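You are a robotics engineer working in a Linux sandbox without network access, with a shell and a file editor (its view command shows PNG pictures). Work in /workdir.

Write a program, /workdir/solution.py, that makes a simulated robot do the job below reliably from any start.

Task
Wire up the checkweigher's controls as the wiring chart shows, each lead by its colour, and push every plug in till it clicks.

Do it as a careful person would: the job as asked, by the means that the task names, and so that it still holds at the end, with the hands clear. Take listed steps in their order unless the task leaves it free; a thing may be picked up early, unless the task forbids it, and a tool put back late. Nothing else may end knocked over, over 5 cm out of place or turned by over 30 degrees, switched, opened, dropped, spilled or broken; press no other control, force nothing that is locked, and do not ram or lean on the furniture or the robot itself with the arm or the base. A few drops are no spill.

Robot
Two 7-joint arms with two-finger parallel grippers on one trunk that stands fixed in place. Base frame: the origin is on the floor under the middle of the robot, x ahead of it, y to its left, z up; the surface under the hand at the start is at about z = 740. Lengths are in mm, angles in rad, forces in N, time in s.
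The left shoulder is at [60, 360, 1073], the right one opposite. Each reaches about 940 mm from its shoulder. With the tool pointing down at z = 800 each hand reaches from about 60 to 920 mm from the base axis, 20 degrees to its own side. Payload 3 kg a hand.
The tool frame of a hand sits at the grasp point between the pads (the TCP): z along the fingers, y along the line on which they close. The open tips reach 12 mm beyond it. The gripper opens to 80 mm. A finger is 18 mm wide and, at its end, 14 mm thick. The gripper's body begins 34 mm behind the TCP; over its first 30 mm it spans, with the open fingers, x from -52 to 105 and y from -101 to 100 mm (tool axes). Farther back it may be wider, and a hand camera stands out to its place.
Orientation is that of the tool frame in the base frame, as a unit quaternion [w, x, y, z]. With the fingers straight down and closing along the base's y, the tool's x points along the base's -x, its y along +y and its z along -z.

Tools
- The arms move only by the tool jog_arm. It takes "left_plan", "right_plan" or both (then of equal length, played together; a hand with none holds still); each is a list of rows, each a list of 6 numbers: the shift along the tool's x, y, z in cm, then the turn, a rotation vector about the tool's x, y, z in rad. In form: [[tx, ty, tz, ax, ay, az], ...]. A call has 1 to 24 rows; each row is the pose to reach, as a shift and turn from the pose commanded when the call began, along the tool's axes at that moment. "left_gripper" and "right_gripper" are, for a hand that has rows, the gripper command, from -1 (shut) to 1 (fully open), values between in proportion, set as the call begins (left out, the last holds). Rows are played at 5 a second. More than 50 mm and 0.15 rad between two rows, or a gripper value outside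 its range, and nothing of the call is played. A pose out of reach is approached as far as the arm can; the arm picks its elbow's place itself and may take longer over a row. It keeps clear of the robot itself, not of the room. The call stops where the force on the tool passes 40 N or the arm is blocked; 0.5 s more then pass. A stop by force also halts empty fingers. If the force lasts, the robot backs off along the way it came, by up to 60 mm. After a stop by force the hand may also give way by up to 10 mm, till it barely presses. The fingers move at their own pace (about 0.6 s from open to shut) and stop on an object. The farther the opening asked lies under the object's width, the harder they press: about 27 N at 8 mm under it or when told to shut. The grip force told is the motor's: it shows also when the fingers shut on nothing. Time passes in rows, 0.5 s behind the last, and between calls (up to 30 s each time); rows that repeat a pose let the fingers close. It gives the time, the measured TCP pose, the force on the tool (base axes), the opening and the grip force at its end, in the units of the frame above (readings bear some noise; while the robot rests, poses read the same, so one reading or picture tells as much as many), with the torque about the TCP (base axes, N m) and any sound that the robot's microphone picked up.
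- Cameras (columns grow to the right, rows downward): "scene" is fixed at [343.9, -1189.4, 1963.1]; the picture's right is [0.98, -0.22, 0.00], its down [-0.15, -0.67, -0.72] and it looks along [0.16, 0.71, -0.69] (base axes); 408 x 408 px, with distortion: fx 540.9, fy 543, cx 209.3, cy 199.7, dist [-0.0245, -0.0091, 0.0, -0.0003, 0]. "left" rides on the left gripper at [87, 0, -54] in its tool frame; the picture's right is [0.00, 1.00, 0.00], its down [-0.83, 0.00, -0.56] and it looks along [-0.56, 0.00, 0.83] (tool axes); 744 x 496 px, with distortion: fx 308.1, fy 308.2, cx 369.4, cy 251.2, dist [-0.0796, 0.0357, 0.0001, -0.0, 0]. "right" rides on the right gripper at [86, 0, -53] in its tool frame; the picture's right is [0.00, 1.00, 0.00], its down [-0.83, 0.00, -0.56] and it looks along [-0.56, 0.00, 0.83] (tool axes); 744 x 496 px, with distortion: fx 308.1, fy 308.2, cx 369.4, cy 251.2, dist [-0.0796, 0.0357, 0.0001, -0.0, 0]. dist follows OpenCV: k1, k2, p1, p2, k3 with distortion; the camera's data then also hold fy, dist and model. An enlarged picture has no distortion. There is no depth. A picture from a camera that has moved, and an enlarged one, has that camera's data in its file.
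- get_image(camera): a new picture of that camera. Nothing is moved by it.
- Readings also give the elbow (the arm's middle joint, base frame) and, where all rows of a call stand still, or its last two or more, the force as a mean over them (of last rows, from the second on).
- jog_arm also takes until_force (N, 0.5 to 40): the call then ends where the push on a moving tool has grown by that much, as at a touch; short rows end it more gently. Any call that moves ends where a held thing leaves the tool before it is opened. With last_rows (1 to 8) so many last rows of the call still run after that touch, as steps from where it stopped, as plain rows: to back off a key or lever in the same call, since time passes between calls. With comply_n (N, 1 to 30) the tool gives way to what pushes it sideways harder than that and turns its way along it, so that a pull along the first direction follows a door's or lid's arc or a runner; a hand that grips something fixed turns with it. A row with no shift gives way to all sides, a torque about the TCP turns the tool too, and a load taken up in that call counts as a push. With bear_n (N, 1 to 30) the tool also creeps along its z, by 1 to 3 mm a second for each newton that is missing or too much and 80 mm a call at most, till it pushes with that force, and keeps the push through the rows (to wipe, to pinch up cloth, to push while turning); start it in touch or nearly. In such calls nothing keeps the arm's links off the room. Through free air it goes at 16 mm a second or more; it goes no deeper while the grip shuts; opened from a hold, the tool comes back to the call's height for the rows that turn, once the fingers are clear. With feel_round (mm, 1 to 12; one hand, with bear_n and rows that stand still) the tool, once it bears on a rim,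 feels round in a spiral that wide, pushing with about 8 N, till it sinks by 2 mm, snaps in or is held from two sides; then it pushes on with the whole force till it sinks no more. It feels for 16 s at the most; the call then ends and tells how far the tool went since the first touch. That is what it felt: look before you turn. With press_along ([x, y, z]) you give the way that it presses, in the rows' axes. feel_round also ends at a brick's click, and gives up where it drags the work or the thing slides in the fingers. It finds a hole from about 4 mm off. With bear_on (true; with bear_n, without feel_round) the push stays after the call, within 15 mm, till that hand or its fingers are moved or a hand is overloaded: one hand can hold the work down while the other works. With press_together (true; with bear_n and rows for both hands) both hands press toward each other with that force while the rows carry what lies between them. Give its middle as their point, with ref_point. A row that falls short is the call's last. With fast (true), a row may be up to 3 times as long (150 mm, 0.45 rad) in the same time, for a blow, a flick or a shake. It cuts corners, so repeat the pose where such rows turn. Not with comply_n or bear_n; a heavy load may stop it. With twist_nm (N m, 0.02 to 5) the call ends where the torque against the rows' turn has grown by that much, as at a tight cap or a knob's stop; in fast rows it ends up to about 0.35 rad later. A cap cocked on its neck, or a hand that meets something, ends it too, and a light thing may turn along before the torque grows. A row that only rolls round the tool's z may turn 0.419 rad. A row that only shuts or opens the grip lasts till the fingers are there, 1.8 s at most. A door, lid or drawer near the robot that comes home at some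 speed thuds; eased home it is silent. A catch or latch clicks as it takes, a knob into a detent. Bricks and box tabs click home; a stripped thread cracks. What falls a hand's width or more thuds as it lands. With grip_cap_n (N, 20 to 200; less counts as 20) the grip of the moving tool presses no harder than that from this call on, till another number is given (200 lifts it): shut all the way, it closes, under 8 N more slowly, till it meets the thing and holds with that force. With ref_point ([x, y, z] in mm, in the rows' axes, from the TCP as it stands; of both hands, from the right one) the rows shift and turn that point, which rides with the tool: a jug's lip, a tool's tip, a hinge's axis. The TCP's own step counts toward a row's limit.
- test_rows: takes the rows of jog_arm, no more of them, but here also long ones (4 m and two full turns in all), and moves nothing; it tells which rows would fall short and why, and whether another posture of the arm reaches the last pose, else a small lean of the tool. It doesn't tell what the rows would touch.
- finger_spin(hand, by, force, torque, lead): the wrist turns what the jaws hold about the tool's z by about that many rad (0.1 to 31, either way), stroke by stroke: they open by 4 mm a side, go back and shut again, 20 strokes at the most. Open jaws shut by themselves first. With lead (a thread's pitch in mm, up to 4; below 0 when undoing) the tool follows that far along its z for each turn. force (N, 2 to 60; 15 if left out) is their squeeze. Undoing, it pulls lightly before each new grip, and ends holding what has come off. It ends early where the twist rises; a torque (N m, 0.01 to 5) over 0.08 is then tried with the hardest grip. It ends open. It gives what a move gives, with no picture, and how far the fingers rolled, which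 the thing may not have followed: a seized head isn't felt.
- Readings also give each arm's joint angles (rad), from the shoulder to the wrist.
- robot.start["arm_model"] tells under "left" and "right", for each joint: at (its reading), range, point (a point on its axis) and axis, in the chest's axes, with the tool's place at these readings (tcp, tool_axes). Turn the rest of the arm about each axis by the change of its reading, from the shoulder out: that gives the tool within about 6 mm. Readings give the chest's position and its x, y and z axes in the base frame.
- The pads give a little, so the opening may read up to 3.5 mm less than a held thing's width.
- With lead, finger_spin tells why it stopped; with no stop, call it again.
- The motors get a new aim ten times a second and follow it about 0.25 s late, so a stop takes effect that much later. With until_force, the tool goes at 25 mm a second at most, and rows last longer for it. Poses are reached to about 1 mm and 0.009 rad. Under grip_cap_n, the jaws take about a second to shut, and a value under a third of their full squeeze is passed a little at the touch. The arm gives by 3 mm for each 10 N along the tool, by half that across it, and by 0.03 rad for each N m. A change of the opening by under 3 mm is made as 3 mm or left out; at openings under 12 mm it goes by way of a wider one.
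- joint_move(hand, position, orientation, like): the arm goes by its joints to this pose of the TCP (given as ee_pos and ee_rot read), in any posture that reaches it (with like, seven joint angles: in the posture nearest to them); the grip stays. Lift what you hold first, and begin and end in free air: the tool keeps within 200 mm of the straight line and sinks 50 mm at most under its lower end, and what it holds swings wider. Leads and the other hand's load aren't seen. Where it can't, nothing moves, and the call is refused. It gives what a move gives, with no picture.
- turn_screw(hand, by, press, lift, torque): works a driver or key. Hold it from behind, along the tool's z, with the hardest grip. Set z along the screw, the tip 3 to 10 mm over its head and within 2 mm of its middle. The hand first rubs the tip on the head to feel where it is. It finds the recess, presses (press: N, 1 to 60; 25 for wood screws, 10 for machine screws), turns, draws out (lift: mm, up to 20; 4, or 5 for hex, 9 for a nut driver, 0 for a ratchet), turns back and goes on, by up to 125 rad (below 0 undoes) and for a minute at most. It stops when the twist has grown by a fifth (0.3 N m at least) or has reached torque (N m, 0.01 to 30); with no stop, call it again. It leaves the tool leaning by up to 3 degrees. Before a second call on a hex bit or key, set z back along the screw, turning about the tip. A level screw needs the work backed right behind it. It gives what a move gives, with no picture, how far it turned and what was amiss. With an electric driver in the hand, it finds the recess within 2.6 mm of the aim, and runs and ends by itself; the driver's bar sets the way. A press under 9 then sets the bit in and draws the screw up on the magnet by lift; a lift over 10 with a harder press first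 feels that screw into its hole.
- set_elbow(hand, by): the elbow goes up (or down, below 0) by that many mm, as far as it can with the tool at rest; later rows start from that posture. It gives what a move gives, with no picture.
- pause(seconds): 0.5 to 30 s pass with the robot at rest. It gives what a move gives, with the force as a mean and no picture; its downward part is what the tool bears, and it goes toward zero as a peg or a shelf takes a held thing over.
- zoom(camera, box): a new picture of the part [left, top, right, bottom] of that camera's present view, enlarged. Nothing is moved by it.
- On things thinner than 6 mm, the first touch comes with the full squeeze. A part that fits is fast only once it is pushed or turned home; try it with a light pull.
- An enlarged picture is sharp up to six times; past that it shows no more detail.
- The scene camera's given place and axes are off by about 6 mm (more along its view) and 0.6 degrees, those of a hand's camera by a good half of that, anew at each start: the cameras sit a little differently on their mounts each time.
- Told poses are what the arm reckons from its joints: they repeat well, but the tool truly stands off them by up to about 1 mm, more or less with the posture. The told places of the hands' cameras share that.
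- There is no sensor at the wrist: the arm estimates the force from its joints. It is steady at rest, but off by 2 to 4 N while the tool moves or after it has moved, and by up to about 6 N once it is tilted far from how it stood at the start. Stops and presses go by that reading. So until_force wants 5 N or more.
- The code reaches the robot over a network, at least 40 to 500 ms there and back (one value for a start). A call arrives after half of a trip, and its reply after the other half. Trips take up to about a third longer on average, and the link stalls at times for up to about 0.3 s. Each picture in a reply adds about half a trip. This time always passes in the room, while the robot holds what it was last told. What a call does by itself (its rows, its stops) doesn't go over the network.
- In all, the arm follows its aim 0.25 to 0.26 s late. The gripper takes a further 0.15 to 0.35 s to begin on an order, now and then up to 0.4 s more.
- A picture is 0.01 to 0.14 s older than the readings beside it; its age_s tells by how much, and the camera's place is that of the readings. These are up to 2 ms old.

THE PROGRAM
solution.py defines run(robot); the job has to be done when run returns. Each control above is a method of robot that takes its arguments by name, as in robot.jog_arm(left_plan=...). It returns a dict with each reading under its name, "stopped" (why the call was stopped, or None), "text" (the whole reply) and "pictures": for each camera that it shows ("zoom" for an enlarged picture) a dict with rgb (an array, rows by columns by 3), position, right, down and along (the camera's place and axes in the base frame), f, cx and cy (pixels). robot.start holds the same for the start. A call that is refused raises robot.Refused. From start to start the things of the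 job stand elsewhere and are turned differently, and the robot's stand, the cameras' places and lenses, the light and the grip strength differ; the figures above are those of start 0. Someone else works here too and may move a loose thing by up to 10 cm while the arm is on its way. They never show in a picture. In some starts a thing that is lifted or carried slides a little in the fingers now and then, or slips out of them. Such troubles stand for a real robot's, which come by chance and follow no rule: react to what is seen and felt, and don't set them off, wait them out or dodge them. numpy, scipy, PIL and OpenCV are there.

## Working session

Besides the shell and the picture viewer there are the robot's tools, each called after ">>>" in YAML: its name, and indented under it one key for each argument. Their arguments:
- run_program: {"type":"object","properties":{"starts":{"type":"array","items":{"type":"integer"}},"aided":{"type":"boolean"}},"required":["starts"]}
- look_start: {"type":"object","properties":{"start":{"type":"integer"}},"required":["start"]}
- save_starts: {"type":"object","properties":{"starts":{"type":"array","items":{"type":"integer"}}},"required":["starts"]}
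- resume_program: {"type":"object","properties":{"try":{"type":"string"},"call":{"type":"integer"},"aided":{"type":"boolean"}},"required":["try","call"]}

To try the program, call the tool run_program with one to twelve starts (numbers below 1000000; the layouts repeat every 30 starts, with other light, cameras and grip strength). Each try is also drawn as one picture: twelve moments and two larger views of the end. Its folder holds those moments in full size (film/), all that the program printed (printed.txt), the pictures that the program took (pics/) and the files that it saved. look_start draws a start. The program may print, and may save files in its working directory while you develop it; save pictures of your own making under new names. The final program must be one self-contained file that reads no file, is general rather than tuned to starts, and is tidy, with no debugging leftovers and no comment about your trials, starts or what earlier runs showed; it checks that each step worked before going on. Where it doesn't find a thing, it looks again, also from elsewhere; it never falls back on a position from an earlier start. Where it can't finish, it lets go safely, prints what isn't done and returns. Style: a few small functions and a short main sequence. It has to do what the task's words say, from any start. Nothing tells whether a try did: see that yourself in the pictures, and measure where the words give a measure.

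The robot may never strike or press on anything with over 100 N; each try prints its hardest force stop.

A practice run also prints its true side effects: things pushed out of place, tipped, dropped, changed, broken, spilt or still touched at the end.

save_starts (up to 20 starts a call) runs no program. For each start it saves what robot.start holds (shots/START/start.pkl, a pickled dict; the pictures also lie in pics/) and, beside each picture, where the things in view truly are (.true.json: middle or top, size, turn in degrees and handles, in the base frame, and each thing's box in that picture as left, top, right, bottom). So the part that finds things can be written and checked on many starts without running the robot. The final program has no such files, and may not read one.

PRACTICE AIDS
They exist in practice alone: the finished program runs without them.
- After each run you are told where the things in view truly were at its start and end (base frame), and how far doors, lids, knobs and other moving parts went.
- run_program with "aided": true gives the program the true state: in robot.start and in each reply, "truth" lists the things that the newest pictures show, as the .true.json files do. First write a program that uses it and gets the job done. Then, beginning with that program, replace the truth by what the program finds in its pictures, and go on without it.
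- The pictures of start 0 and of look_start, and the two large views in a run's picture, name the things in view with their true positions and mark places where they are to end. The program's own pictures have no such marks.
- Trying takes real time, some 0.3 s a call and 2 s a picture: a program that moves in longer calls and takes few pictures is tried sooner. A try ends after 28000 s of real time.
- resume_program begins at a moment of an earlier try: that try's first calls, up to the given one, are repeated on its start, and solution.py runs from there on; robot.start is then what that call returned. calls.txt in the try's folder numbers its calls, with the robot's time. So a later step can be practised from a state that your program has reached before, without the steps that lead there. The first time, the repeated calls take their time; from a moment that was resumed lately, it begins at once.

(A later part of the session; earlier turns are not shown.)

>>> run_program:
  starts: [20,21,22,23,24,25,26,27,28,29]

```text
start 20: the program ran to its end; ended at 581 s after 291 calls; force stops 0; side effects: none; picture: runs/026_start20/film.png
truly, at the start (base frame, mm): green lead middle [423.0, 224.0, 743.0]; green plug middle [554.0, 205.0, 747.0], turned -114.0 degrees; green plug middle [515.0, 131.0, 748.0], turned -117.0 degrees; yellow lead middle [387.0, 396.0, 746.0]; yellow plug middle [473.0, 439.0, 748.0], turned 134.0 degrees; yellow plug middle [521.0, 388.0, 747.0], turned 77.0 degrees; red lead middle [425.0, -60.0, 743.0]; red plug middle [537.0, 8.0, 747.0], turned -77.0 degrees; red plug middle [555.0, -74.0, 747.0], turned -77.0 degrees; blue lead middle [459.0, 103.0, 743.0]; blue plug middle [581.0, 134.0, 747.0], turned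 -90.0 degrees; blue plug middle [581.0, 50.0, 747.0], turned -90.0 degrees; black lead middle [418.0, -183.0, 743.0]; black plug middle [540.0, -136.0, 747.0], turned -88.0 degrees; black plug middle [543.0, -220.0, 747.0], turned -88.0 degrees
truly, at the end (base frame, mm): green lead middle [522.0, 263.0, 760.0]; green plug middle [645.0, 315.0, 780.0], turned -90.0 degrees; green plug middle [645.0, 214.0, 780.0], turned -90.0 degrees; yellow lead middle [539.0, 298.0, 768.0]; yellow plug middle [645.0, 415.0, 780.0], turned -90.0 degrees; yellow plug middle [645.0, 172.0, 780.0], turned 90.0 degrees; red lead middle [541.0, -6.0, 759.0]; red plug middle [645.0, 130.0, 780.0], turned -90.0 degrees; red plug middle [645.0, -140.0, 780.0], turned -90.0 degrees; blue lead middle [527.0, 28.0, 757.0]; blue plug middle [645.0, 88.0, 780.0], turned -90.0 degrees; blue plug middle [645.0, -50.0, 780.0], turned -90.0 degrees; black lead middle [541.0, -89.0, 762.0]; black plug middle [645.0, 46.0, 780.0], turned -90.0 degrees; black plug middle [645.0, -225.0, 780.0], turned -90.0 degrees

start 21: the program ran to its end; ended at 502 s after 298 calls; force stops 0; side effects: none; picture: runs/026_start21/film.png
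truly, at the start (base frame, mm): green lead middle [379.0, 149.0, 743.0]; green plug middle [510.0, 153.0, 747.0], turned -107.0 degrees; green plug middle [486.0, 73.0, 747.0], turned -107.0 degrees; yellow lead middle [376.0, 307.0, 743.0]; yellow plug middle [498.0, 355.0, 747.0], turned -87.0 degrees; yellow plug middle [502.0, 272.0, 747.0], turned -87.0 degrees; red lead middle [418.0, -113.0, 743.0]; red plug middle [504.0, -23.0, 747.0], turned -55.0 degrees; red plug middle [553.0, -91.0, 747.0], turned -55.0 degrees; blue lead middle [454.0, 38.0, 744.0]; blue plug middle [569.0, 93.0, 747.0], turned -81.0 degrees; blue plug middle [581.0, 10.0, 747.0], turned -81.0 degrees; black lead middle [381.0, -213.0, 743.0]; black plug middle [492.0, -142.0, 747.0], turned -76.0 degrees; black plug middle [512.0, -223.0, 747.0], turned -76.0 degrees; wiring chart middle [871.0, 2.0, 873.0], turned -89.0 degrees
truly, at the end (base frame, mm): green lead middle [523.0, 214.0, 760.0]; green plug middle [645.0, 265.0, 780.0], turned -90.0 degrees; green plug middle [645.0, 164.0, 780.0], turned -90.0 degrees; yellow lead middle [535.0, 244.0, 760.0]; yellow plug middle [645.0, 365.0, 780.0], turned -90.0 degrees; yellow plug middle [645.0, 122.0, 780.0], turned -90.0 degrees; red lead middle [542.0, -50.0, 764.0]; red plug middle [645.0, 80.0, 780.0], turned -90.0 degrees; red plug middle [645.0, -190.0, 780.0], turned -91.0 degrees; blue lead middle [526.0, -24.0, 760.0]; blue plug middle [645.0, 38.0, 780.0], turned -90.0 degrees; blue plug middle [645.0, -100.0, 780.0], turned -90.0 degrees; black lead middle [542.0, -140.0, 759.0]; black plug middle [645.0, -4.0, 780.0], turned -90.0 degrees; black plug middle [645.0, -275.0, 780.0], turned -90.0 degrees

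start 22: the program ran to its end; ended at 445 s after 277 calls; force stops 0; side effects: none; picture: runs/026_start22/film.png
truly, at the start (base frame, mm): green lead middle [441.0, 155.0, 743.0]; green plug middle [571.0, 133.0, 747.0], turned -118.0 degrees; green plug middle [530.0, 60.0, 747.0], turned -118.0 degrees; yellow lead middle [415.0, 221.0, 745.0]; yellow plug middle [538.0, 269.0, 747.0], turned -87.0 degrees; yellow plug middle [541.0, 186.0, 748.0], turned -89.0 degrees; red lead middle [386.0, -115.0, 744.0]; red plug middle [506.0, -64.0, 747.0], turned -85.0 degrees; red plug middle [514.0, -146.0, 747.0], turned -88.0 degrees; blue lead middle [453.0, -134.0, 743.0]; blue plug middle [575.0, -84.0, 747.0], turned -86.0 degrees; blue plug middle [580.0, -168.0, 747.0], turned -86.0 degrees; black lead middle [400.0, -282.0, 743.0]; black plug middle [532.0, -285.0, 747.0], turned -110.0 degrees; black plug middle [503.0, -364.0, 747.0], turned -110.0 degrees; wiring chart middle [884.0, -54.0, 873.0], turned -87.0 degrees
truly, at the end (base frame, mm): green lead middle [523.0, 111.0, 758.0]; green plug middle [645.0, 165.0, 779.0], turned -90.0 degrees; green plug middle [645.0, 64.0, 780.0], turned -90.0 degrees; yellow lead middle [535.0, 144.0, 763.0]; yellow plug middle [645.0, 265.0, 780.0], turned -90.0 degrees; yellow plug middle [645.0, 22.0, 780.0], turned -90.0 degrees; red lead middle [540.0, -153.0, 763.0]; red plug middle [645.0, -290.0, 780.0], turned -90.0 degrees; blue lead middle [525.0, -129.0, 758.0]; blue plug middle [645.0, -62.0, 780.0], turned -90.0 degrees; blue plug middle [645.0, -200.0, 780.0], turned -90.0 degrees; black lead middle [541.0, -239.0, 764.0]; black plug middle [645.0, -375.0, 780.0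], turned -90.0 degrees

start 23: the program ran to its end; ended at 449 s after 266 calls; force stops 0; side effects: none; picture: runs/026_start23/film.png
truly, at the start (base frame, mm): green lead middle [424.0, 54.0, 743.0]; green plug middle [546.0, 105.0, 747.0], turned -86.0 degrees; green plug middle [551.0, 21.0, 747.0], turned -86.0 degrees; yellow lead middle [421.0, 112.0, 744.0]; yellow plug middle [547.0, 148.0, 747.0], turned -92.0 degrees; yellow plug middle [544.0, 65.0, 747.0], turned -93.0 degrees; red lead middle [379.0, -118.0, 744.0]; red plug middle [510.0, -102.0, 747.0], turned -100.0 degrees; red plug middle [492.0, -184.0, 747.0], turned -101.0 degrees; blue lead middle [459.0, -90.0, 743.0]; blue plug middle [579.0, -38.0, 747.0], turned -86.0 degrees; blue plug middle [586.0, -122.0, 747.0], turned -86.0 degrees; black lead middle [373.0, -222.0, 743.0]; black plug middle [503.0, -239.0, 747.0], turned -117.0 degrees; black plug middle [466.0, -315.0, 747.0], turned -117.0 degrees
truly, at the end (base frame, mm): green lead middle [523.0, 63.0, 758.0]; green plug middle [645.0, 115.0, 780.0], turned -90.0 degrees; green plug middle [645.0, 14.0, 780.0], turned -90.0 degrees; yellow lead middle [535.0, 94.0, 763.0]; yellow plug middle [645.0, 215.0, 780.0], turned -90.0 degrees; yellow plug middle [645.0, -28.0, 780.0], turned -90.0 degrees; red lead middle [540.0, -205.0, 762.0]; red plug middle [645.0, -340.0, 780.0], turned -90.0 degrees; blue lead middle [524.0, -183.0, 758.0]; blue plug middle [645.0, -112.0, 780.0], turned -90.0 degrees; black lead middle [540.0, -288.0, 764.0]; black plug middle [645.0, -425.0, 780.0], turned -90.0 degrees

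start 24: the program ran to its end; ended at 544 s after 290 calls; force stops 0; side effects: none; picture: runs/026_start24/film.png
truly, at the start (base frame, mm): green lead middle [499.0, 172.0, 744.0]; green plug middle [609.0, 234.0, 747.0], turned -79.0 degrees; green plug middle [632.0, 154.0, 747.0], turned -80.0 degrees; yellow lead middle [448.0, 375.0, 743.0]; yellow plug middle [577.0, 350.0, 747.0], turned -119.0 degrees; yellow plug middle [536.0, 277.0, 747.0], turned -119.0 degrees; red lead middle [503.0, -78.0, 743.0]; red plug middle [630.0, -46.0, 747.0], turned -94.0 degrees; red plug middle [624.0, -129.0, 747.0], turned -94.0 degrees; blue lead middle [478.0, 117.0, 744.0]; blue plug middle [612.0, 105.0, 748.0], turned -111.0 degrees; blue plug middle [571.0, 29.0, 747.0], turned -115.0 degrees; black lead middle [423.0, -192.0, 743.0]; black plug middle [498.0, -85.0, 748.0], turned -53.0 degrees; black plug middle [548.0, -151.0, 747.0], turned -53.0 degrees
truly, at the end (base frame, mm): green lead middle [604.0, 155.0, 762.0]; green plug middle [695.0, 265.0, 780.0], turned -90.0 degrees; green plug middle [695.0, 164.0, 780.0], turned -90.0 degrees; yellow lead middle [585.0, 244.0, 760.0]; yellow plug middle [695.0, 365.0, 780.0], turned -90.0 degrees; yellow plug middle [695.0, 122.0, 780.0], turned -90.0 degrees; red lead middle [595.0, -69.0, 760.0]; red plug middle [695.0, 80.0, 780.0], turned -89.0 degrees; red plug middle [695.0, -190.0, 780.0], turned -90.0 degrees; blue lead middle [582.0, -1.0, 758.0]; blue plug middle [695.0, 38.0, 780.0], turned -90.0 degrees; blue plug middle [695.0, -100.0, 780.0], turned -90.0 degrees; black lead middle [596.0, -124.0, 762.0]; black plug middle [695.0, -4.0, 780.0], turned -90.0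 degrees; black plug middle [695.0, -275.0, 780.0], turned -90.0 degrees

start 25: the program ran to its end; ended at 528 s after 300 calls; force stops 0; side effects: none; picture: runs/026_start25/film.png
truly, at the start (base frame, mm): green lead middle [546.0, 191.0, 743.0]; green plug middle [678.0, 187.0, 747.0], turned -110.0 degrees; green plug middle [648.0, 109.0, 747.0], turned -110.0 degrees; yellow lead middle [526.0, 303.0, 743.0]; yellow plug middle [657.0, 317.0, 747.0], turned -103.0 degrees; yellow plug middle [638.0, 235.0, 747.0], turned -103.0 degrees; red lead middle [551.0, 5.0, 743.0]; red plug middle [698.0, 8.0, 747.0], turned -103.0 degrees; red plug middle [641.0, -67.0, 747.0], turned -99.0 degrees; blue lead middle [543.0, 23.0, 744.0]; blue plug middle [668.0, 59.0, 747.0], turned -91.0 degrees; blue plug middle [666.0, -25.0, 747.0], turned -97.0 degrees; black lead middle [443.0, -130.0, 741.0]; black plug middle [574.0, -135.0, 747.0], turned -110.0 degrees; black plug middle [545.0, -213.0, 747.0], turned -110.0 degrees
truly, at the end (base frame, mm): green lead middle [623.0, 161.0, 757.0]; green plug middle [745.0, 215.0, 779.0], turned -90.0 degrees; green plug middle [745.0, 114.0, 780.0], turned -90.0 degrees; yellow lead middle [635.0, 193.0, 762.0]; yellow plug middle [745.0, 315.0, 780.0], turned -90.0 degrees; yellow plug middle [744.0, 72.0, 779.0], turned -91.0 degrees; red lead middle [640.0, -105.0, 762.0]; red plug middle [745.0, 30.0, 780.0], turned -89.0 degrees; red plug middle [745.0, -240.0, 780.0], turned -90.0 degrees; blue lead middle [624.0, -80.0, 759.0]; blue plug middle [745.0, -12.0, 780.0], turned -90.0 degrees; blue plug middle [745.0, -150.0, 780.0], turned -90.0 degrees; black lead middle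 [640.0, -188.0, 764.0]; black plug middle [745.0, -54.0, 780.0], turned -90.0 degrees; black plug middle [745.0, -325.0, 780.0], turned -90.0 degrees

start 26: the program ran to its end; ended at 608 s after 367 calls; force stops 1, the hardest at 40 N; side effects: none; picture: runs/026_start26/film.png
truly, at the start (base frame, mm): green lead middle [431.0, 112.0, 743.0]; green plug middle [544.0, 178.0, 747.0], turned -79.0 degrees; green plug middle [561.0, 96.0, 747.0], turned -79.0 degrees; yellow lead middle [408.0, 270.0, 743.0]; yellow plug middle [529.0, 320.0, 747.0], turned -86.0 degrees; yellow plug middle [534.0, 236.0, 747.0], turned -86.0 degrees; red lead middle [406.0, -136.0, 744.0]; red plug middle [520.0, -71.0, 747.0], turned -78.0 degrees; red plug middle [536.0, -154.0, 747.0], turned -80.0 degrees; blue lead middle [460.0, 2.0, 743.0]; blue plug middle [582.0, 50.0, 747.0], turned -87.0 degrees; blue plug middle [586.0, -34.0, 747.0], turned -87.0 degrees; black lead middle [395.0, -231.0, 744.0]; black plug middle [518.0, -222.0, 747.0], turned -105.0 degrees; black plug middle [511.0, -303.0, 747.0], turned -105.0 degrees; wiring chart middle [869.0, 27.0, 873.0], turned -88.0 degrees
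truly, at the end (base frame, mm): green lead middle [523.0, 160.0, 758.0]; green plug middle [645.0, 215.0, 780.0], turned -90.0 degrees; green plug middle [645.0, 114.0, 780.0], turned -90.0 degrees; yellow lead middle [535.0, 194.0, 763.0]; yellow plug middle [645.0, 315.0, 780.0], turned -90.0 degrees; yellow plug middle [645.0, 72.0, 780.0], turned -90.0 degrees; red lead middle [591.0, -50.0, 775.0]; red plug middle [637.0, -181.0, 766.0], turned -153.0 degrees; blue lead middle [540.0, -44.0, 758.0]; blue plug middle [645.0, -12.0, 780.0], turned -90.0 degrees; blue plug middle [645.0, -150.0, 780.0], turned -90.0 degrees; black lead middle [543.0, -187.0, 759.0]; black plug middle [645.0, -54.0, 781.0], turned -89.0 degrees; black plug middle [645.0, -325.0, 780.0], turned -90.0 degrees
Not done: the red lead is not plugged into belt encoder.

start 27: the program ran to its end; ended at 422 s after 265 calls; force stops 0; side effects: none; picture: runs/026_start27/film.png
truly, at the start (base frame, mm): green lead middle [475.0, 79.0, 743.0]; green plug middle [606.0, 66.0, 747.0], turned -114.0 degrees; green plug middle [571.0, -10.0, 747.0], turned -114.0 degrees; yellow lead middle [449.0, 217.0, 743.0]; yellow plug middle [578.0, 236.0, 747.0], turned -100.0 degrees; yellow plug middle [564.0, 154.0, 747.0], turned -100.0 degrees; red lead middle [505.0, -104.0, 743.0]; red plug middle [643.0, -100.0, 747.0], turned -101.0 degrees; red plug middle [608.0, -172.0, 747.0], turned -104.0 degrees; blue lead middle [513.0, -87.0, 744.0]; blue plug middle [637.0, -46.0, 747.0], turned -90.0 degrees; blue plug middle [637.0, -130.0, 747.0], turned -90.0 degrees; black lead middle [491.0, -425.0, 743.0]; black plug middle [576.0, -325.0, 747.0], turned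 -60.0 degrees; black plug middle [619.0, -398.0, 747.0], turned -60.0 degrees; wiring chart middle [928.0, -48.0, 873.0], turned -97.0 degrees
truly, at the end (base frame, mm): green lead middle [573.0, 61.0, 757.0]; green plug middle [694.0, 115.0, 779.0], turned -90.0 degrees; green plug middle [695.0, 14.0, 780.0], turned -90.0 degrees; yellow lead middle [585.0, 94.0, 762.0]; yellow plug middle [695.0, 215.0, 780.0], turned -90.0 degrees; yellow plug middle [695.0, -28.0, 780.0], turned -90.0 degrees; red lead middle [591.0, -202.0, 760.0]; red plug middle [695.0, -70.0, 780.0], turned -90.0 degrees; red plug middle [695.0, -340.0, 780.0], turned -90.0 degrees; blue lead middle [581.0, -188.0, 755.0]; blue plug middle [695.0, -112.0, 780.0], turned -91.0 degrees; blue plug middle [695.0, -250.0, 780.0], turned -90.0 degrees; black lead middle [591.0, -289.0, 763.0]; black plug middle [695.0, -154.0, 780.0], turned -90.0 degrees; black plug middle [695.0, -425.0, 780.0], turned -90.0 degrees

start 28: the program ran to its end; ended at 494 s after 306 calls; force stops 0; side effects: none; picture: runs/026_start28/film.png
truly, at the start (base frame, mm): green lead middle [524.0, 150.0, 744.0]; green plug middle [644.0, 186.0, 747.0], turned -94.0 degrees; green plug middle [652.0, 108.0, 747.0], turned -92.0 degrees; yellow lead middle [496.0, 221.0, 744.0]; yellow plug middle [583.0, 320.0, 747.0], turned -60.0 degrees; yellow plug middle [625.0, 246.0, 747.0], turned -61.0 degrees; red lead middle [467.0, -107.0, 743.0]; red plug middle [549.0, -6.0, 748.0], turned -55.0 degrees; red plug middle [596.0, -75.0, 747.0], turned -62.0 degrees; blue lead middle [546.0, -1.0, 743.0]; blue plug middle [671.0, 39.0, 747.0], turned -91.0 degrees; blue plug middle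 [670.0, -45.0, 747.0], turned -91.0 degrees; black lead middle [543.0, -129.0, 744.0]; black plug middle [675.0, -134.0, 747.0], turned -109.0 degrees; black plug middle [643.0, -212.0, 747.0], turned -111.0 degrees
truly, at the end (base frame, mm): green lead middle [623.0, 163.0, 756.0]; green plug middle [744.0, 215.0, 779.0], turned -90.0 degrees; green plug middle [745.0, 114.0, 780.0], turned -90.0 degrees; yellow lead middle [635.0, 194.0, 763.0]; yellow plug middle [745.0, 315.0, 780.0], turned -90.0 degrees; yellow plug middle [745.0, 72.0, 780.0], turned -90.0 degrees; red lead middle [641.0, -103.0, 760.0]; red plug middle [744.0, -240.0, 779.0], turned -90.0 degrees; blue lead middle [627.0, -94.0, 757.0]; blue plug middle [745.0, -12.0, 780.0], turned -90.0 degrees; black lead middle [642.0, -182.0, 760.0]; black plug middle [745.0, -325.0, 780.0], turned -90.0 degrees

start 29: the program ran to its end; ended at 1001 s after 663 calls; force stops 0; side effects: none; picture: runs/026_start29/film.png
truly, at the start (base frame, mm): green lead middle [447.0, 153.0, 743.0]; green plug middle [577.0, 171.0, 747.0], turned -101.0 degrees; green plug middle [561.0, 88.0, 747.0], turned -101.0 degrees; yellow lead middle [493.0, 280.0, 743.0]; yellow plug middle [622.0, 302.0, 747.0], turned -99.0 degrees; yellow plug middle [609.0, 219.0, 747.0], turned -99.0 degrees; red lead middle [446.0, -108.0, 743.0]; red plug middle [571.0, -88.0, 747.0], turned -97.0 degrees; red plug middle [567.0, -163.0, 747.0], turned -99.0 degrees; blue lead middle [490.0, 1.0, 743.0]; blue plug middle [613.0, 48.0, 747.0], turned -89.0 degrees; blue plug middle [616.0, -36.0, 747.0], turned -87.0 degrees; black lead middle [506.0, -224.0, 743.0]; black plug middle [635.0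, -197.0, 747.0], turned -97.0 degrees; black plug middle [624.0, -281.0, 747.0], turned -97.0 degrees
truly, at the end (base frame, mm): green lead middle [573.0, 161.0, 757.0]; green plug middle [695.0, 215.0, 780.0], turned -90.0 degrees; green plug middle [695.0, 114.0, 780.0], turned -90.0 degrees; yellow lead middle [585.0, 195.0, 762.0]; yellow plug middle [695.0, 315.0, 780.0], turned -90.0 degrees; yellow plug middle [695.0, 72.0, 780.0], turned -89.0 degrees; red lead middle [591.0, -108.0, 762.0]; red plug middle [695.0, 30.0, 780.0], turned -90.0 degrees; red plug middle [695.0, -240.0, 780.0], turned -91.0 degrees; blue lead middle [578.0, -93.0, 754.0]; blue plug middle [695.0, -12.0, 780.0], turned -90.0 degrees; blue plug middle [690.0, -204.0, 755.0], turned -127.0 degrees; black lead middle [618.0, -256.0, 757.0]; black plug middle [668.0, -158.0, 747.0], turned 167.0 degrees; black plug middle [695.0, -325.0, 780.0], turned -90.0 degrees
Not done: the blue lead is not plugged into reject valve.
Not done: the black lead is not plugged into port 5.
```

View /workdir/runs/026_start26/film.png

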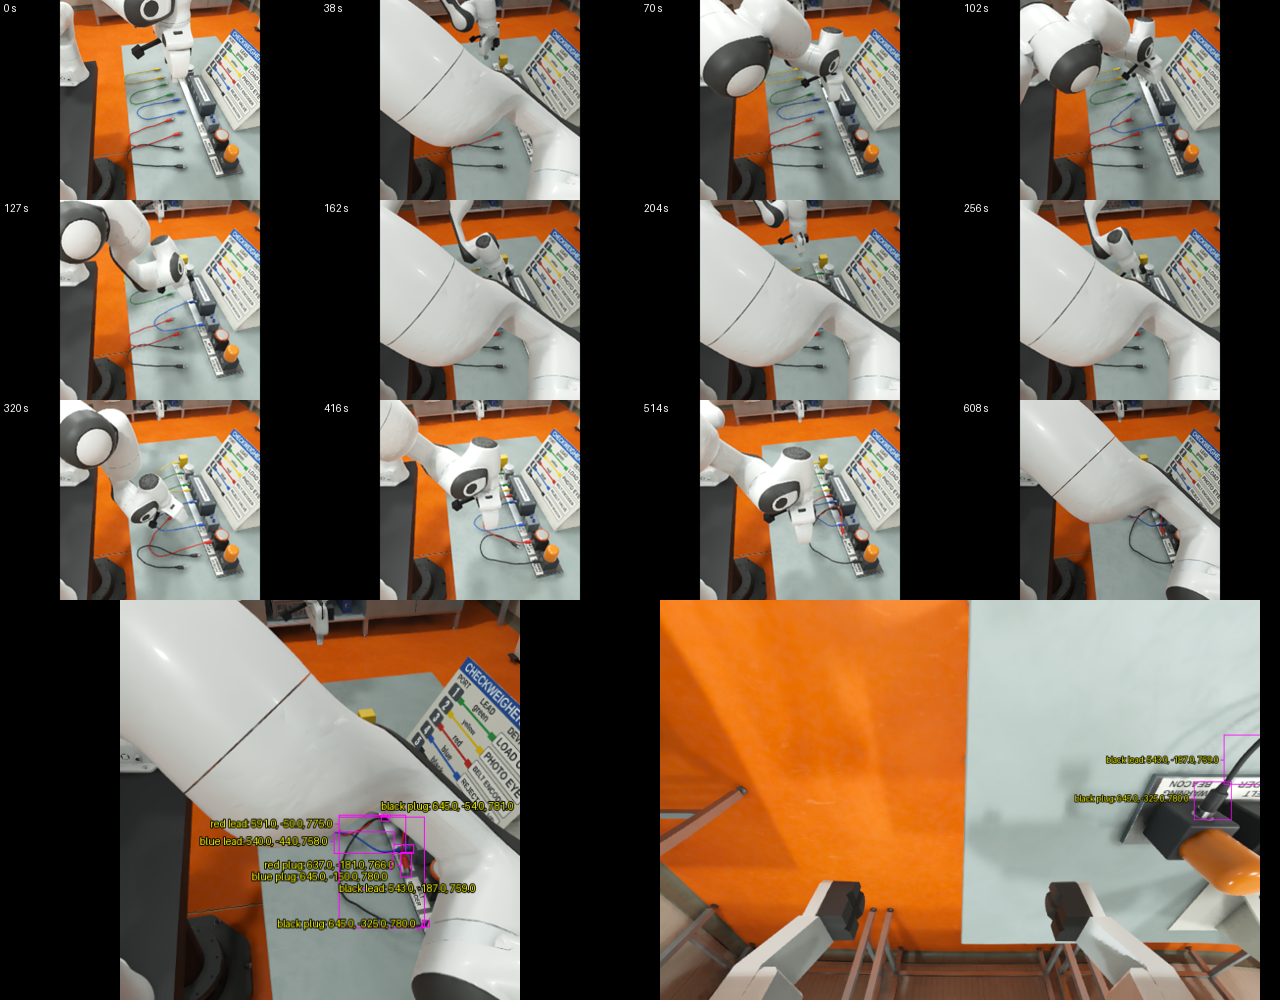

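View /workdir/runs/026_start29/film.png

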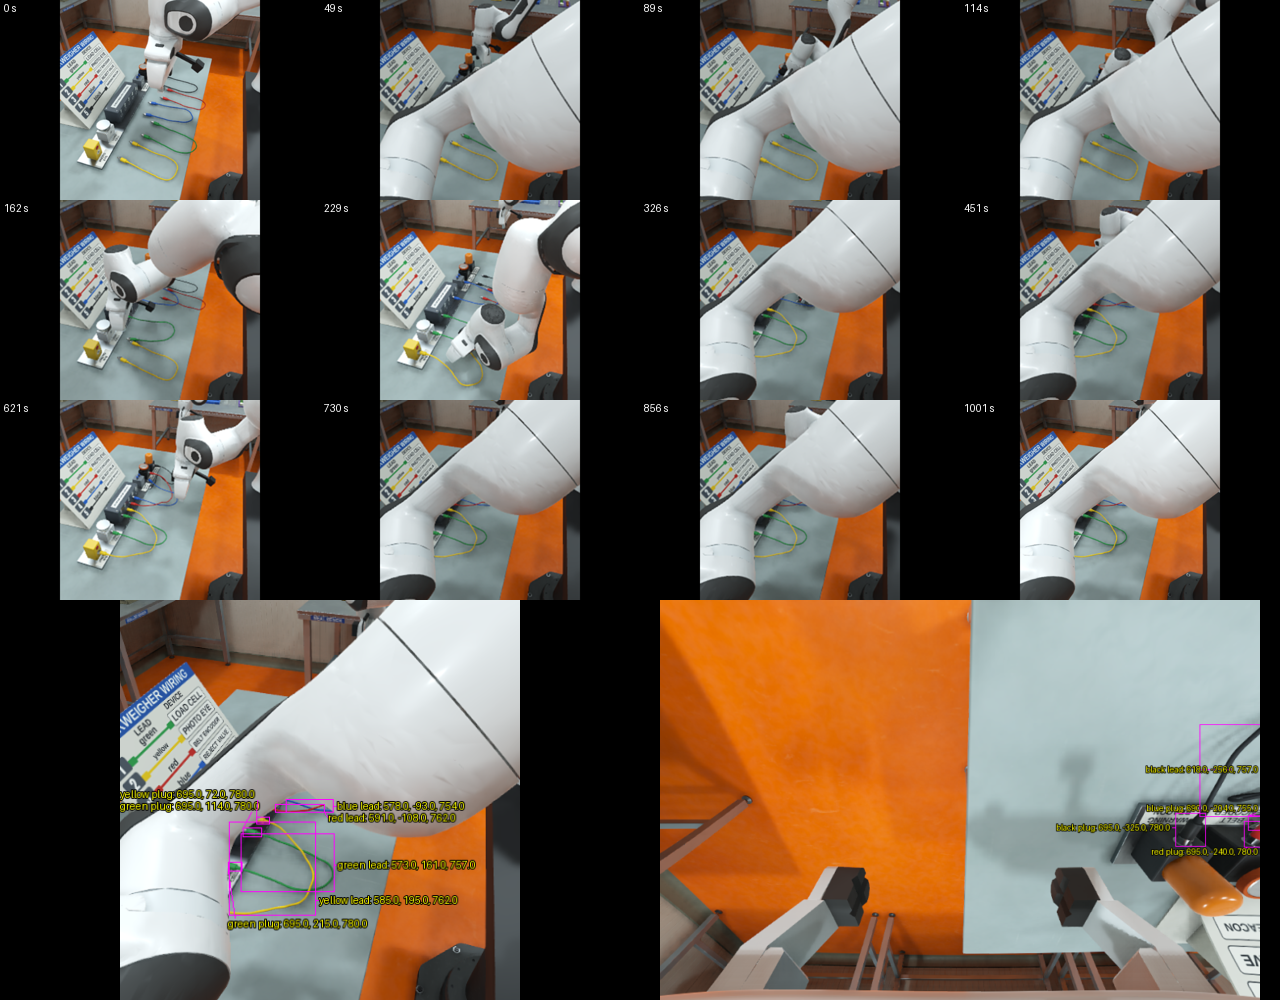

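View /workdir/runs/026_start20/film.png

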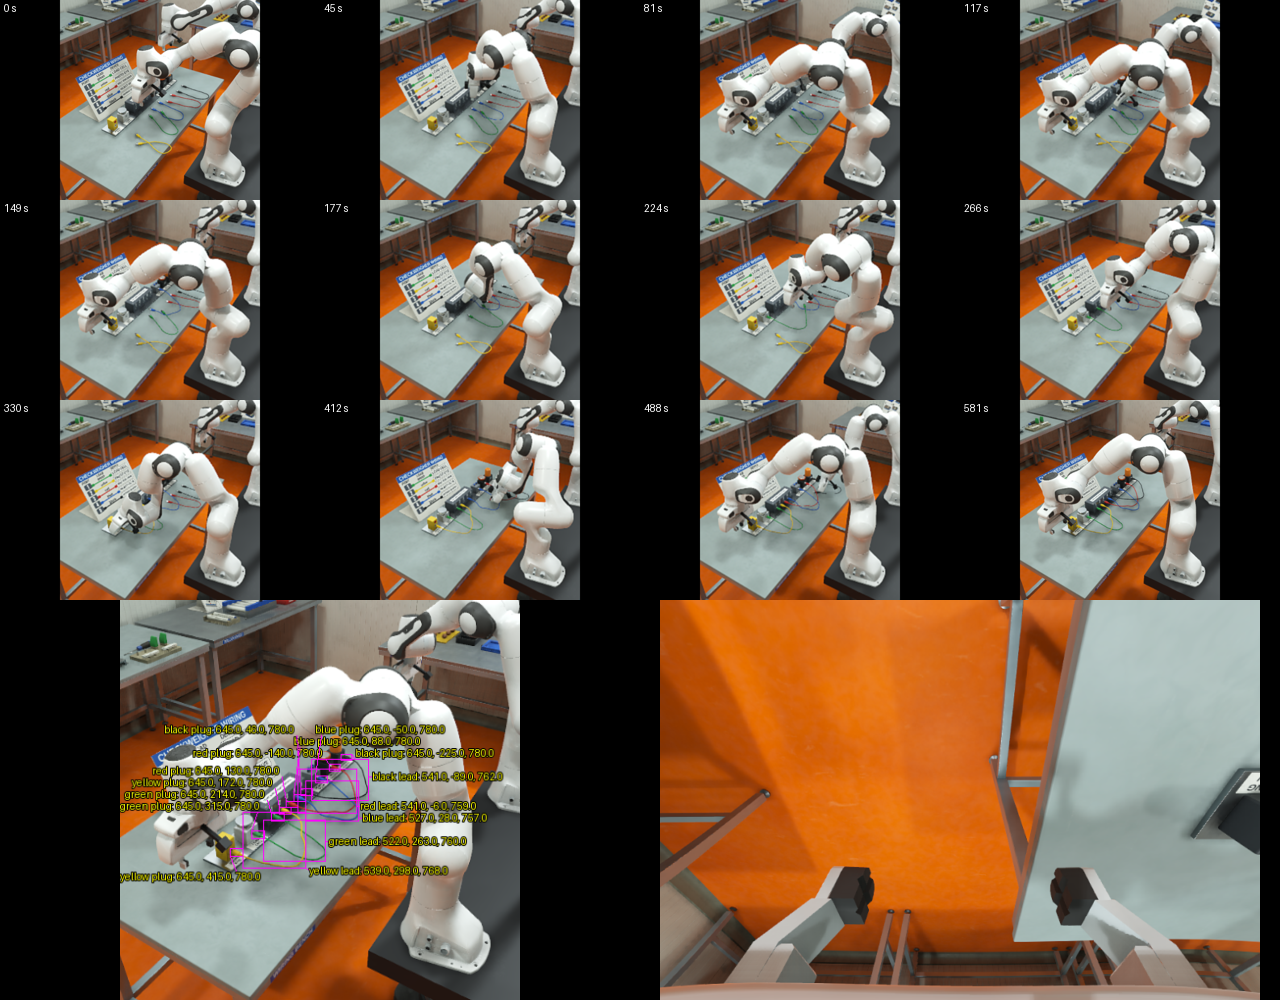

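```bash
cd /workdir && cat dev/rec.py; cat dev/lg.py; cat dev/pics.py; cat dev/sm.py; ls runs/026_start26; ls runs/026_start26/pics | wc -l; head -c 1500 runs/026_start26/calls.txt
```

```text
_run = run
LOG, OUT = [], []


def dbg(*items):
    def text(x):
        if isinstance(x, np.ndarray): return "[" + " ".join(f"{v:.1f}" for v in x) + "]"
        if isinstance(x, (float, np.floating)): return f"{x:.2f}"
        return str(x)
    OUT.append(" ".join([f"#{len(LOG) - 1}", *map(text, items)]))


def run(robot):
    import pickle
    LOG.append(("start", {}, robot.start))

    class Rec:
        start, Refused = robot.start, robot.Refused

        def __getattr__(self, name):
            def call(**kw):
                r = getattr(robot, name)(**kw)
                keep = dict(r)
                if r.get("pictures"):
                    keep["pictures"] = {k: dict(p, rgb=cv2.imencode(".jpg", p["rgb"], [1, 97])[1]) for k, p in r["pictures"].items()}
                LOG.append((name, dict(kw), keep))
                heard = [l for l in r["text"].splitlines() if l.startswith("heard")]
                if (heard and heard != ["heard: snap"]) or r.get("stopped") or "out of reach" in r["text"]:
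                    dbg("   !", heard, (r.get("stopped") or "")[:170], "OUT OF REACH" * ("out of reach" in r["text"]))
                return r
            return call
    try:
        _run(Rec())
    finally:
        open("dbg.txt", "w").write("\n".join(OUT) + "\n")
        pickle.dump(LOG, open("log.pkl", "wb"))
import pickle,sys,glob,re,numpy as np,cv2
def folder(n):
    a,_,b=str(n).partition(':')
    return glob.glob(f'/workdir/runs/{int(a):03d}_start{b or "*"}')[0]
def load(n):
    l=pickle.load(open(folder(n)+'/log.pkl','rb'))
    for _,_,r in l:
        for p in (r.get('pictures') or {}).values():
            if p['rgb'].ndim<3: p['rgb']=cv2.imdecode(p['rgb'],1)
    return l
def cal(n):
    out={}
    for t in open(folder(n)+'/dbg.txt'):
        m=re.match(r'#\d+ cal (\w+) \[(\S+) (\S+) \S+\] (\S+) (\[.*\])',t)
        if m: out[m[1]]=((float(m[2]),float(m[3]),float(m[4])),np.array(eval(m[5])))
    return out
if __name__=='__main__':
    l=load(sys.argv[1])
    for i in range(int(sys.argv[2]),int(sys.argv[3])+1):
        n,kw,r=l[i]
        s='left' if 'left_plan' in kw else 'right'
        if n=='jog_arm':
            print(i,r['time'],len(kw[s+'_plan']),{k:v for k,v in kw.items() if 'plan' not in k},r[s+'_ee_pos'],r[s+'_wrist_force'],r[s+'_width'],(r['stopped'] or '')[:90],[t for t in r['text'].splitlines() if t.startswith('heard')],
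              [(t['centre'],t['yaw'],t['tilt']) for t in r.get('truth',[]) if len(sys.argv)>4 and t['name']==sys.argv[4]+' plug'])
        else: print(i,n,kw)
# python3 dev/pics.py RUN:START i j k ... : pictures of these calls, upright
import sys; sys.path.insert(0,'dev')
from lg import *
l=load(sys.argv[1]); ims=[]
for i in map(int,sys.argv[2:]):
    im=list(l[i][2]['pictures'].values())[0]['rgb'][::-1,::-1]
    im=cv2.resize(im,None,fx=440/im.shape[0],fy=440/im.shape[0],interpolation=cv2.INTER_AREA); cv2.putText(im,str(i),(5,20),0,.7,(255,0,255),2); ims.append(im)
rows=[[]]
for im in ims:
    if sum(x.shape[1] for x in rows[-1])+im.shape[1]>1800: rows.append([])
    rows[-1].append(im)
rows=[np.hstack(r) for r in rows]; W=max(r.shape[1] for r in rows)
cv2.imwrite('v/a.png',np.vstack([np.pad(r,((0,0),(0,W-r.shape[1]),(0,0))) for r in rows])[...,::-1])
# summary of runs: python3 dev/sm.py RUN
import sys,glob,re,numpy as np
for d in sorted(glob.glob(f'/workdir/runs/{int(sys.argv[1]):03d}_*'),key=lambda d:int(d.split('start')[-1])):
    T=open(d+'/dbg.txt').read().splitlines(); print('=====',d.split('/')[-1],T[-1].split()[0],open(d+'/printed.txt').read()[-600:])
    num=lambda t:[float(x) for x in re.findall(r'-?\d+\.?\d*',t.split(' ',1)[1].replace('port ','port_').replace('port_1','').replace('port_2','').replace('port_3','').replace('port_4','').replace('port_5',''))]
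    cur=''
    for t in T:
        w=t.split(); k=w[1]; v=num(t); odd=False
        if k=='cal': odd=v[-1]>0.15
        elif k=='seen': odd=v[-1]<0.38
        elif k=='close': odd=v[-1]<0.38 or abs(v[2])>55
        elif k=='entry': odd=v[-1]>40
        elif k=='grasp': odd=max(map(abs,v[:3]))>1.8 or not 12.5<v[3]<14.5 or max(map(abs,v[4:]))>6
        elif k=='held': odd=abs(v[0])>2.5 or abs(v[1])>2.2 or abs(v[2])>1.8 or abs(v[3])>2.5 or v[4]<0.42
        elif k=='before': odd=max(abs(v[1]),abs(v[2]))>1.2
        elif k=='push': odd='snap' not in t or v[3]<-30
        elif k=='check': odd=v[0]<-0.7 or v[0]>0.9 or v[-1]<0.33
        elif k=='sight': odd='None' in t or max(map(abs,v[1:4]))>1.8
        elif k=='!': odd=True
        else: cur=' '.join(w[1:]); continue
        if odd: print(t[:150],' <',cur if k not in('seen','check','cal') else '','>')
calls.txt
film
film.png
pics
printed.txt
solution.py
256
1 1.3 s jog_arm
2 4.5 s jog_arm
3 6.8 s jog_arm
4 6.9 s get_image
5 20.7 s jog_arm
6 20.8 s get_image
7 23.4 s jog_arm
8 23.5 s get_image
9 25.8 s jog_arm
10 26.0 s get_image
11 28.8 s jog_arm
12 28.9 s get_image
13 38.2 s jog_arm
14 40.8 s jog_arm
15 45.1 s jog_arm
16 45.2 s get_image
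17 47.7 s jog_arm
18 47.9 s get_image
19 50.4 s jog_arm
20 50.5 s get_image
21 53.1 s jog_arm
22 53.2 s get_image
23 65.0 s jog_arm
24 65.2 s get_image
25 65.9 s zoom
26 67.0 s zoom
27 70.0 s jog_arm
28 70.2 s get_image
29 70.8 s zoom
30 74.8 s jog_arm
31 76.8 s jog_arm
32 78.0 s jog_arm
33 79.5 s jog_arm
34 81.3 s jog_arm
35 82.5 s jog_arm
36 85.0 s jog_arm
37 85.1 s get_image
38 85.5 s zoom
39 88.4 s jog_arm
40 89.3 s jog_arm
41 91.5 s jog_arm
42 92.5 s jog_arm
43 94.0 s jog_arm
44 95.6 s jog_arm
45 97.9 s jog_arm
46 98.0 s get_image
47 98.7 s zoom
48 102.1 s jog_arm
49 102.2 s get_image
50 102.8 s zoom
51 106.7 s jog_arm
52 108.8 s jog_arm
53 110.0 s jog_arm
54 111.5 s jog_arm
55 113.3 s jog_arm
56 114.5 s jog_arm
57 116.8 s jog_arm
58 116.9 s get_image
59 117.3 s zoom
60 120.2 s jog_arm
61 121.0 s jog_arm
62 123.2 s jog_arm
63 124.4 s jog_arm
64 125.8 s jog_arm
65 127.5 s jog_arm
66 128.5 s jog_arm
67 132.1 s jog_arm
68 135.8 s jog_arm
69 135.9 s get_image
70 136.7 s zoom
71 137.8 s zoom
72 140.8 s jog_arm
73 140.9 s get_image
74 141.5 s zoom
75 145.4 s jog_arm
76 147.4 s jog_arm
77 148.7 s jog_arm
78 150.1 s jog_arm
79 152.0 s jog_arm
80 153.2 s jog_arm
81 155.4 s jog_arm
82 155.6 s get_im
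```

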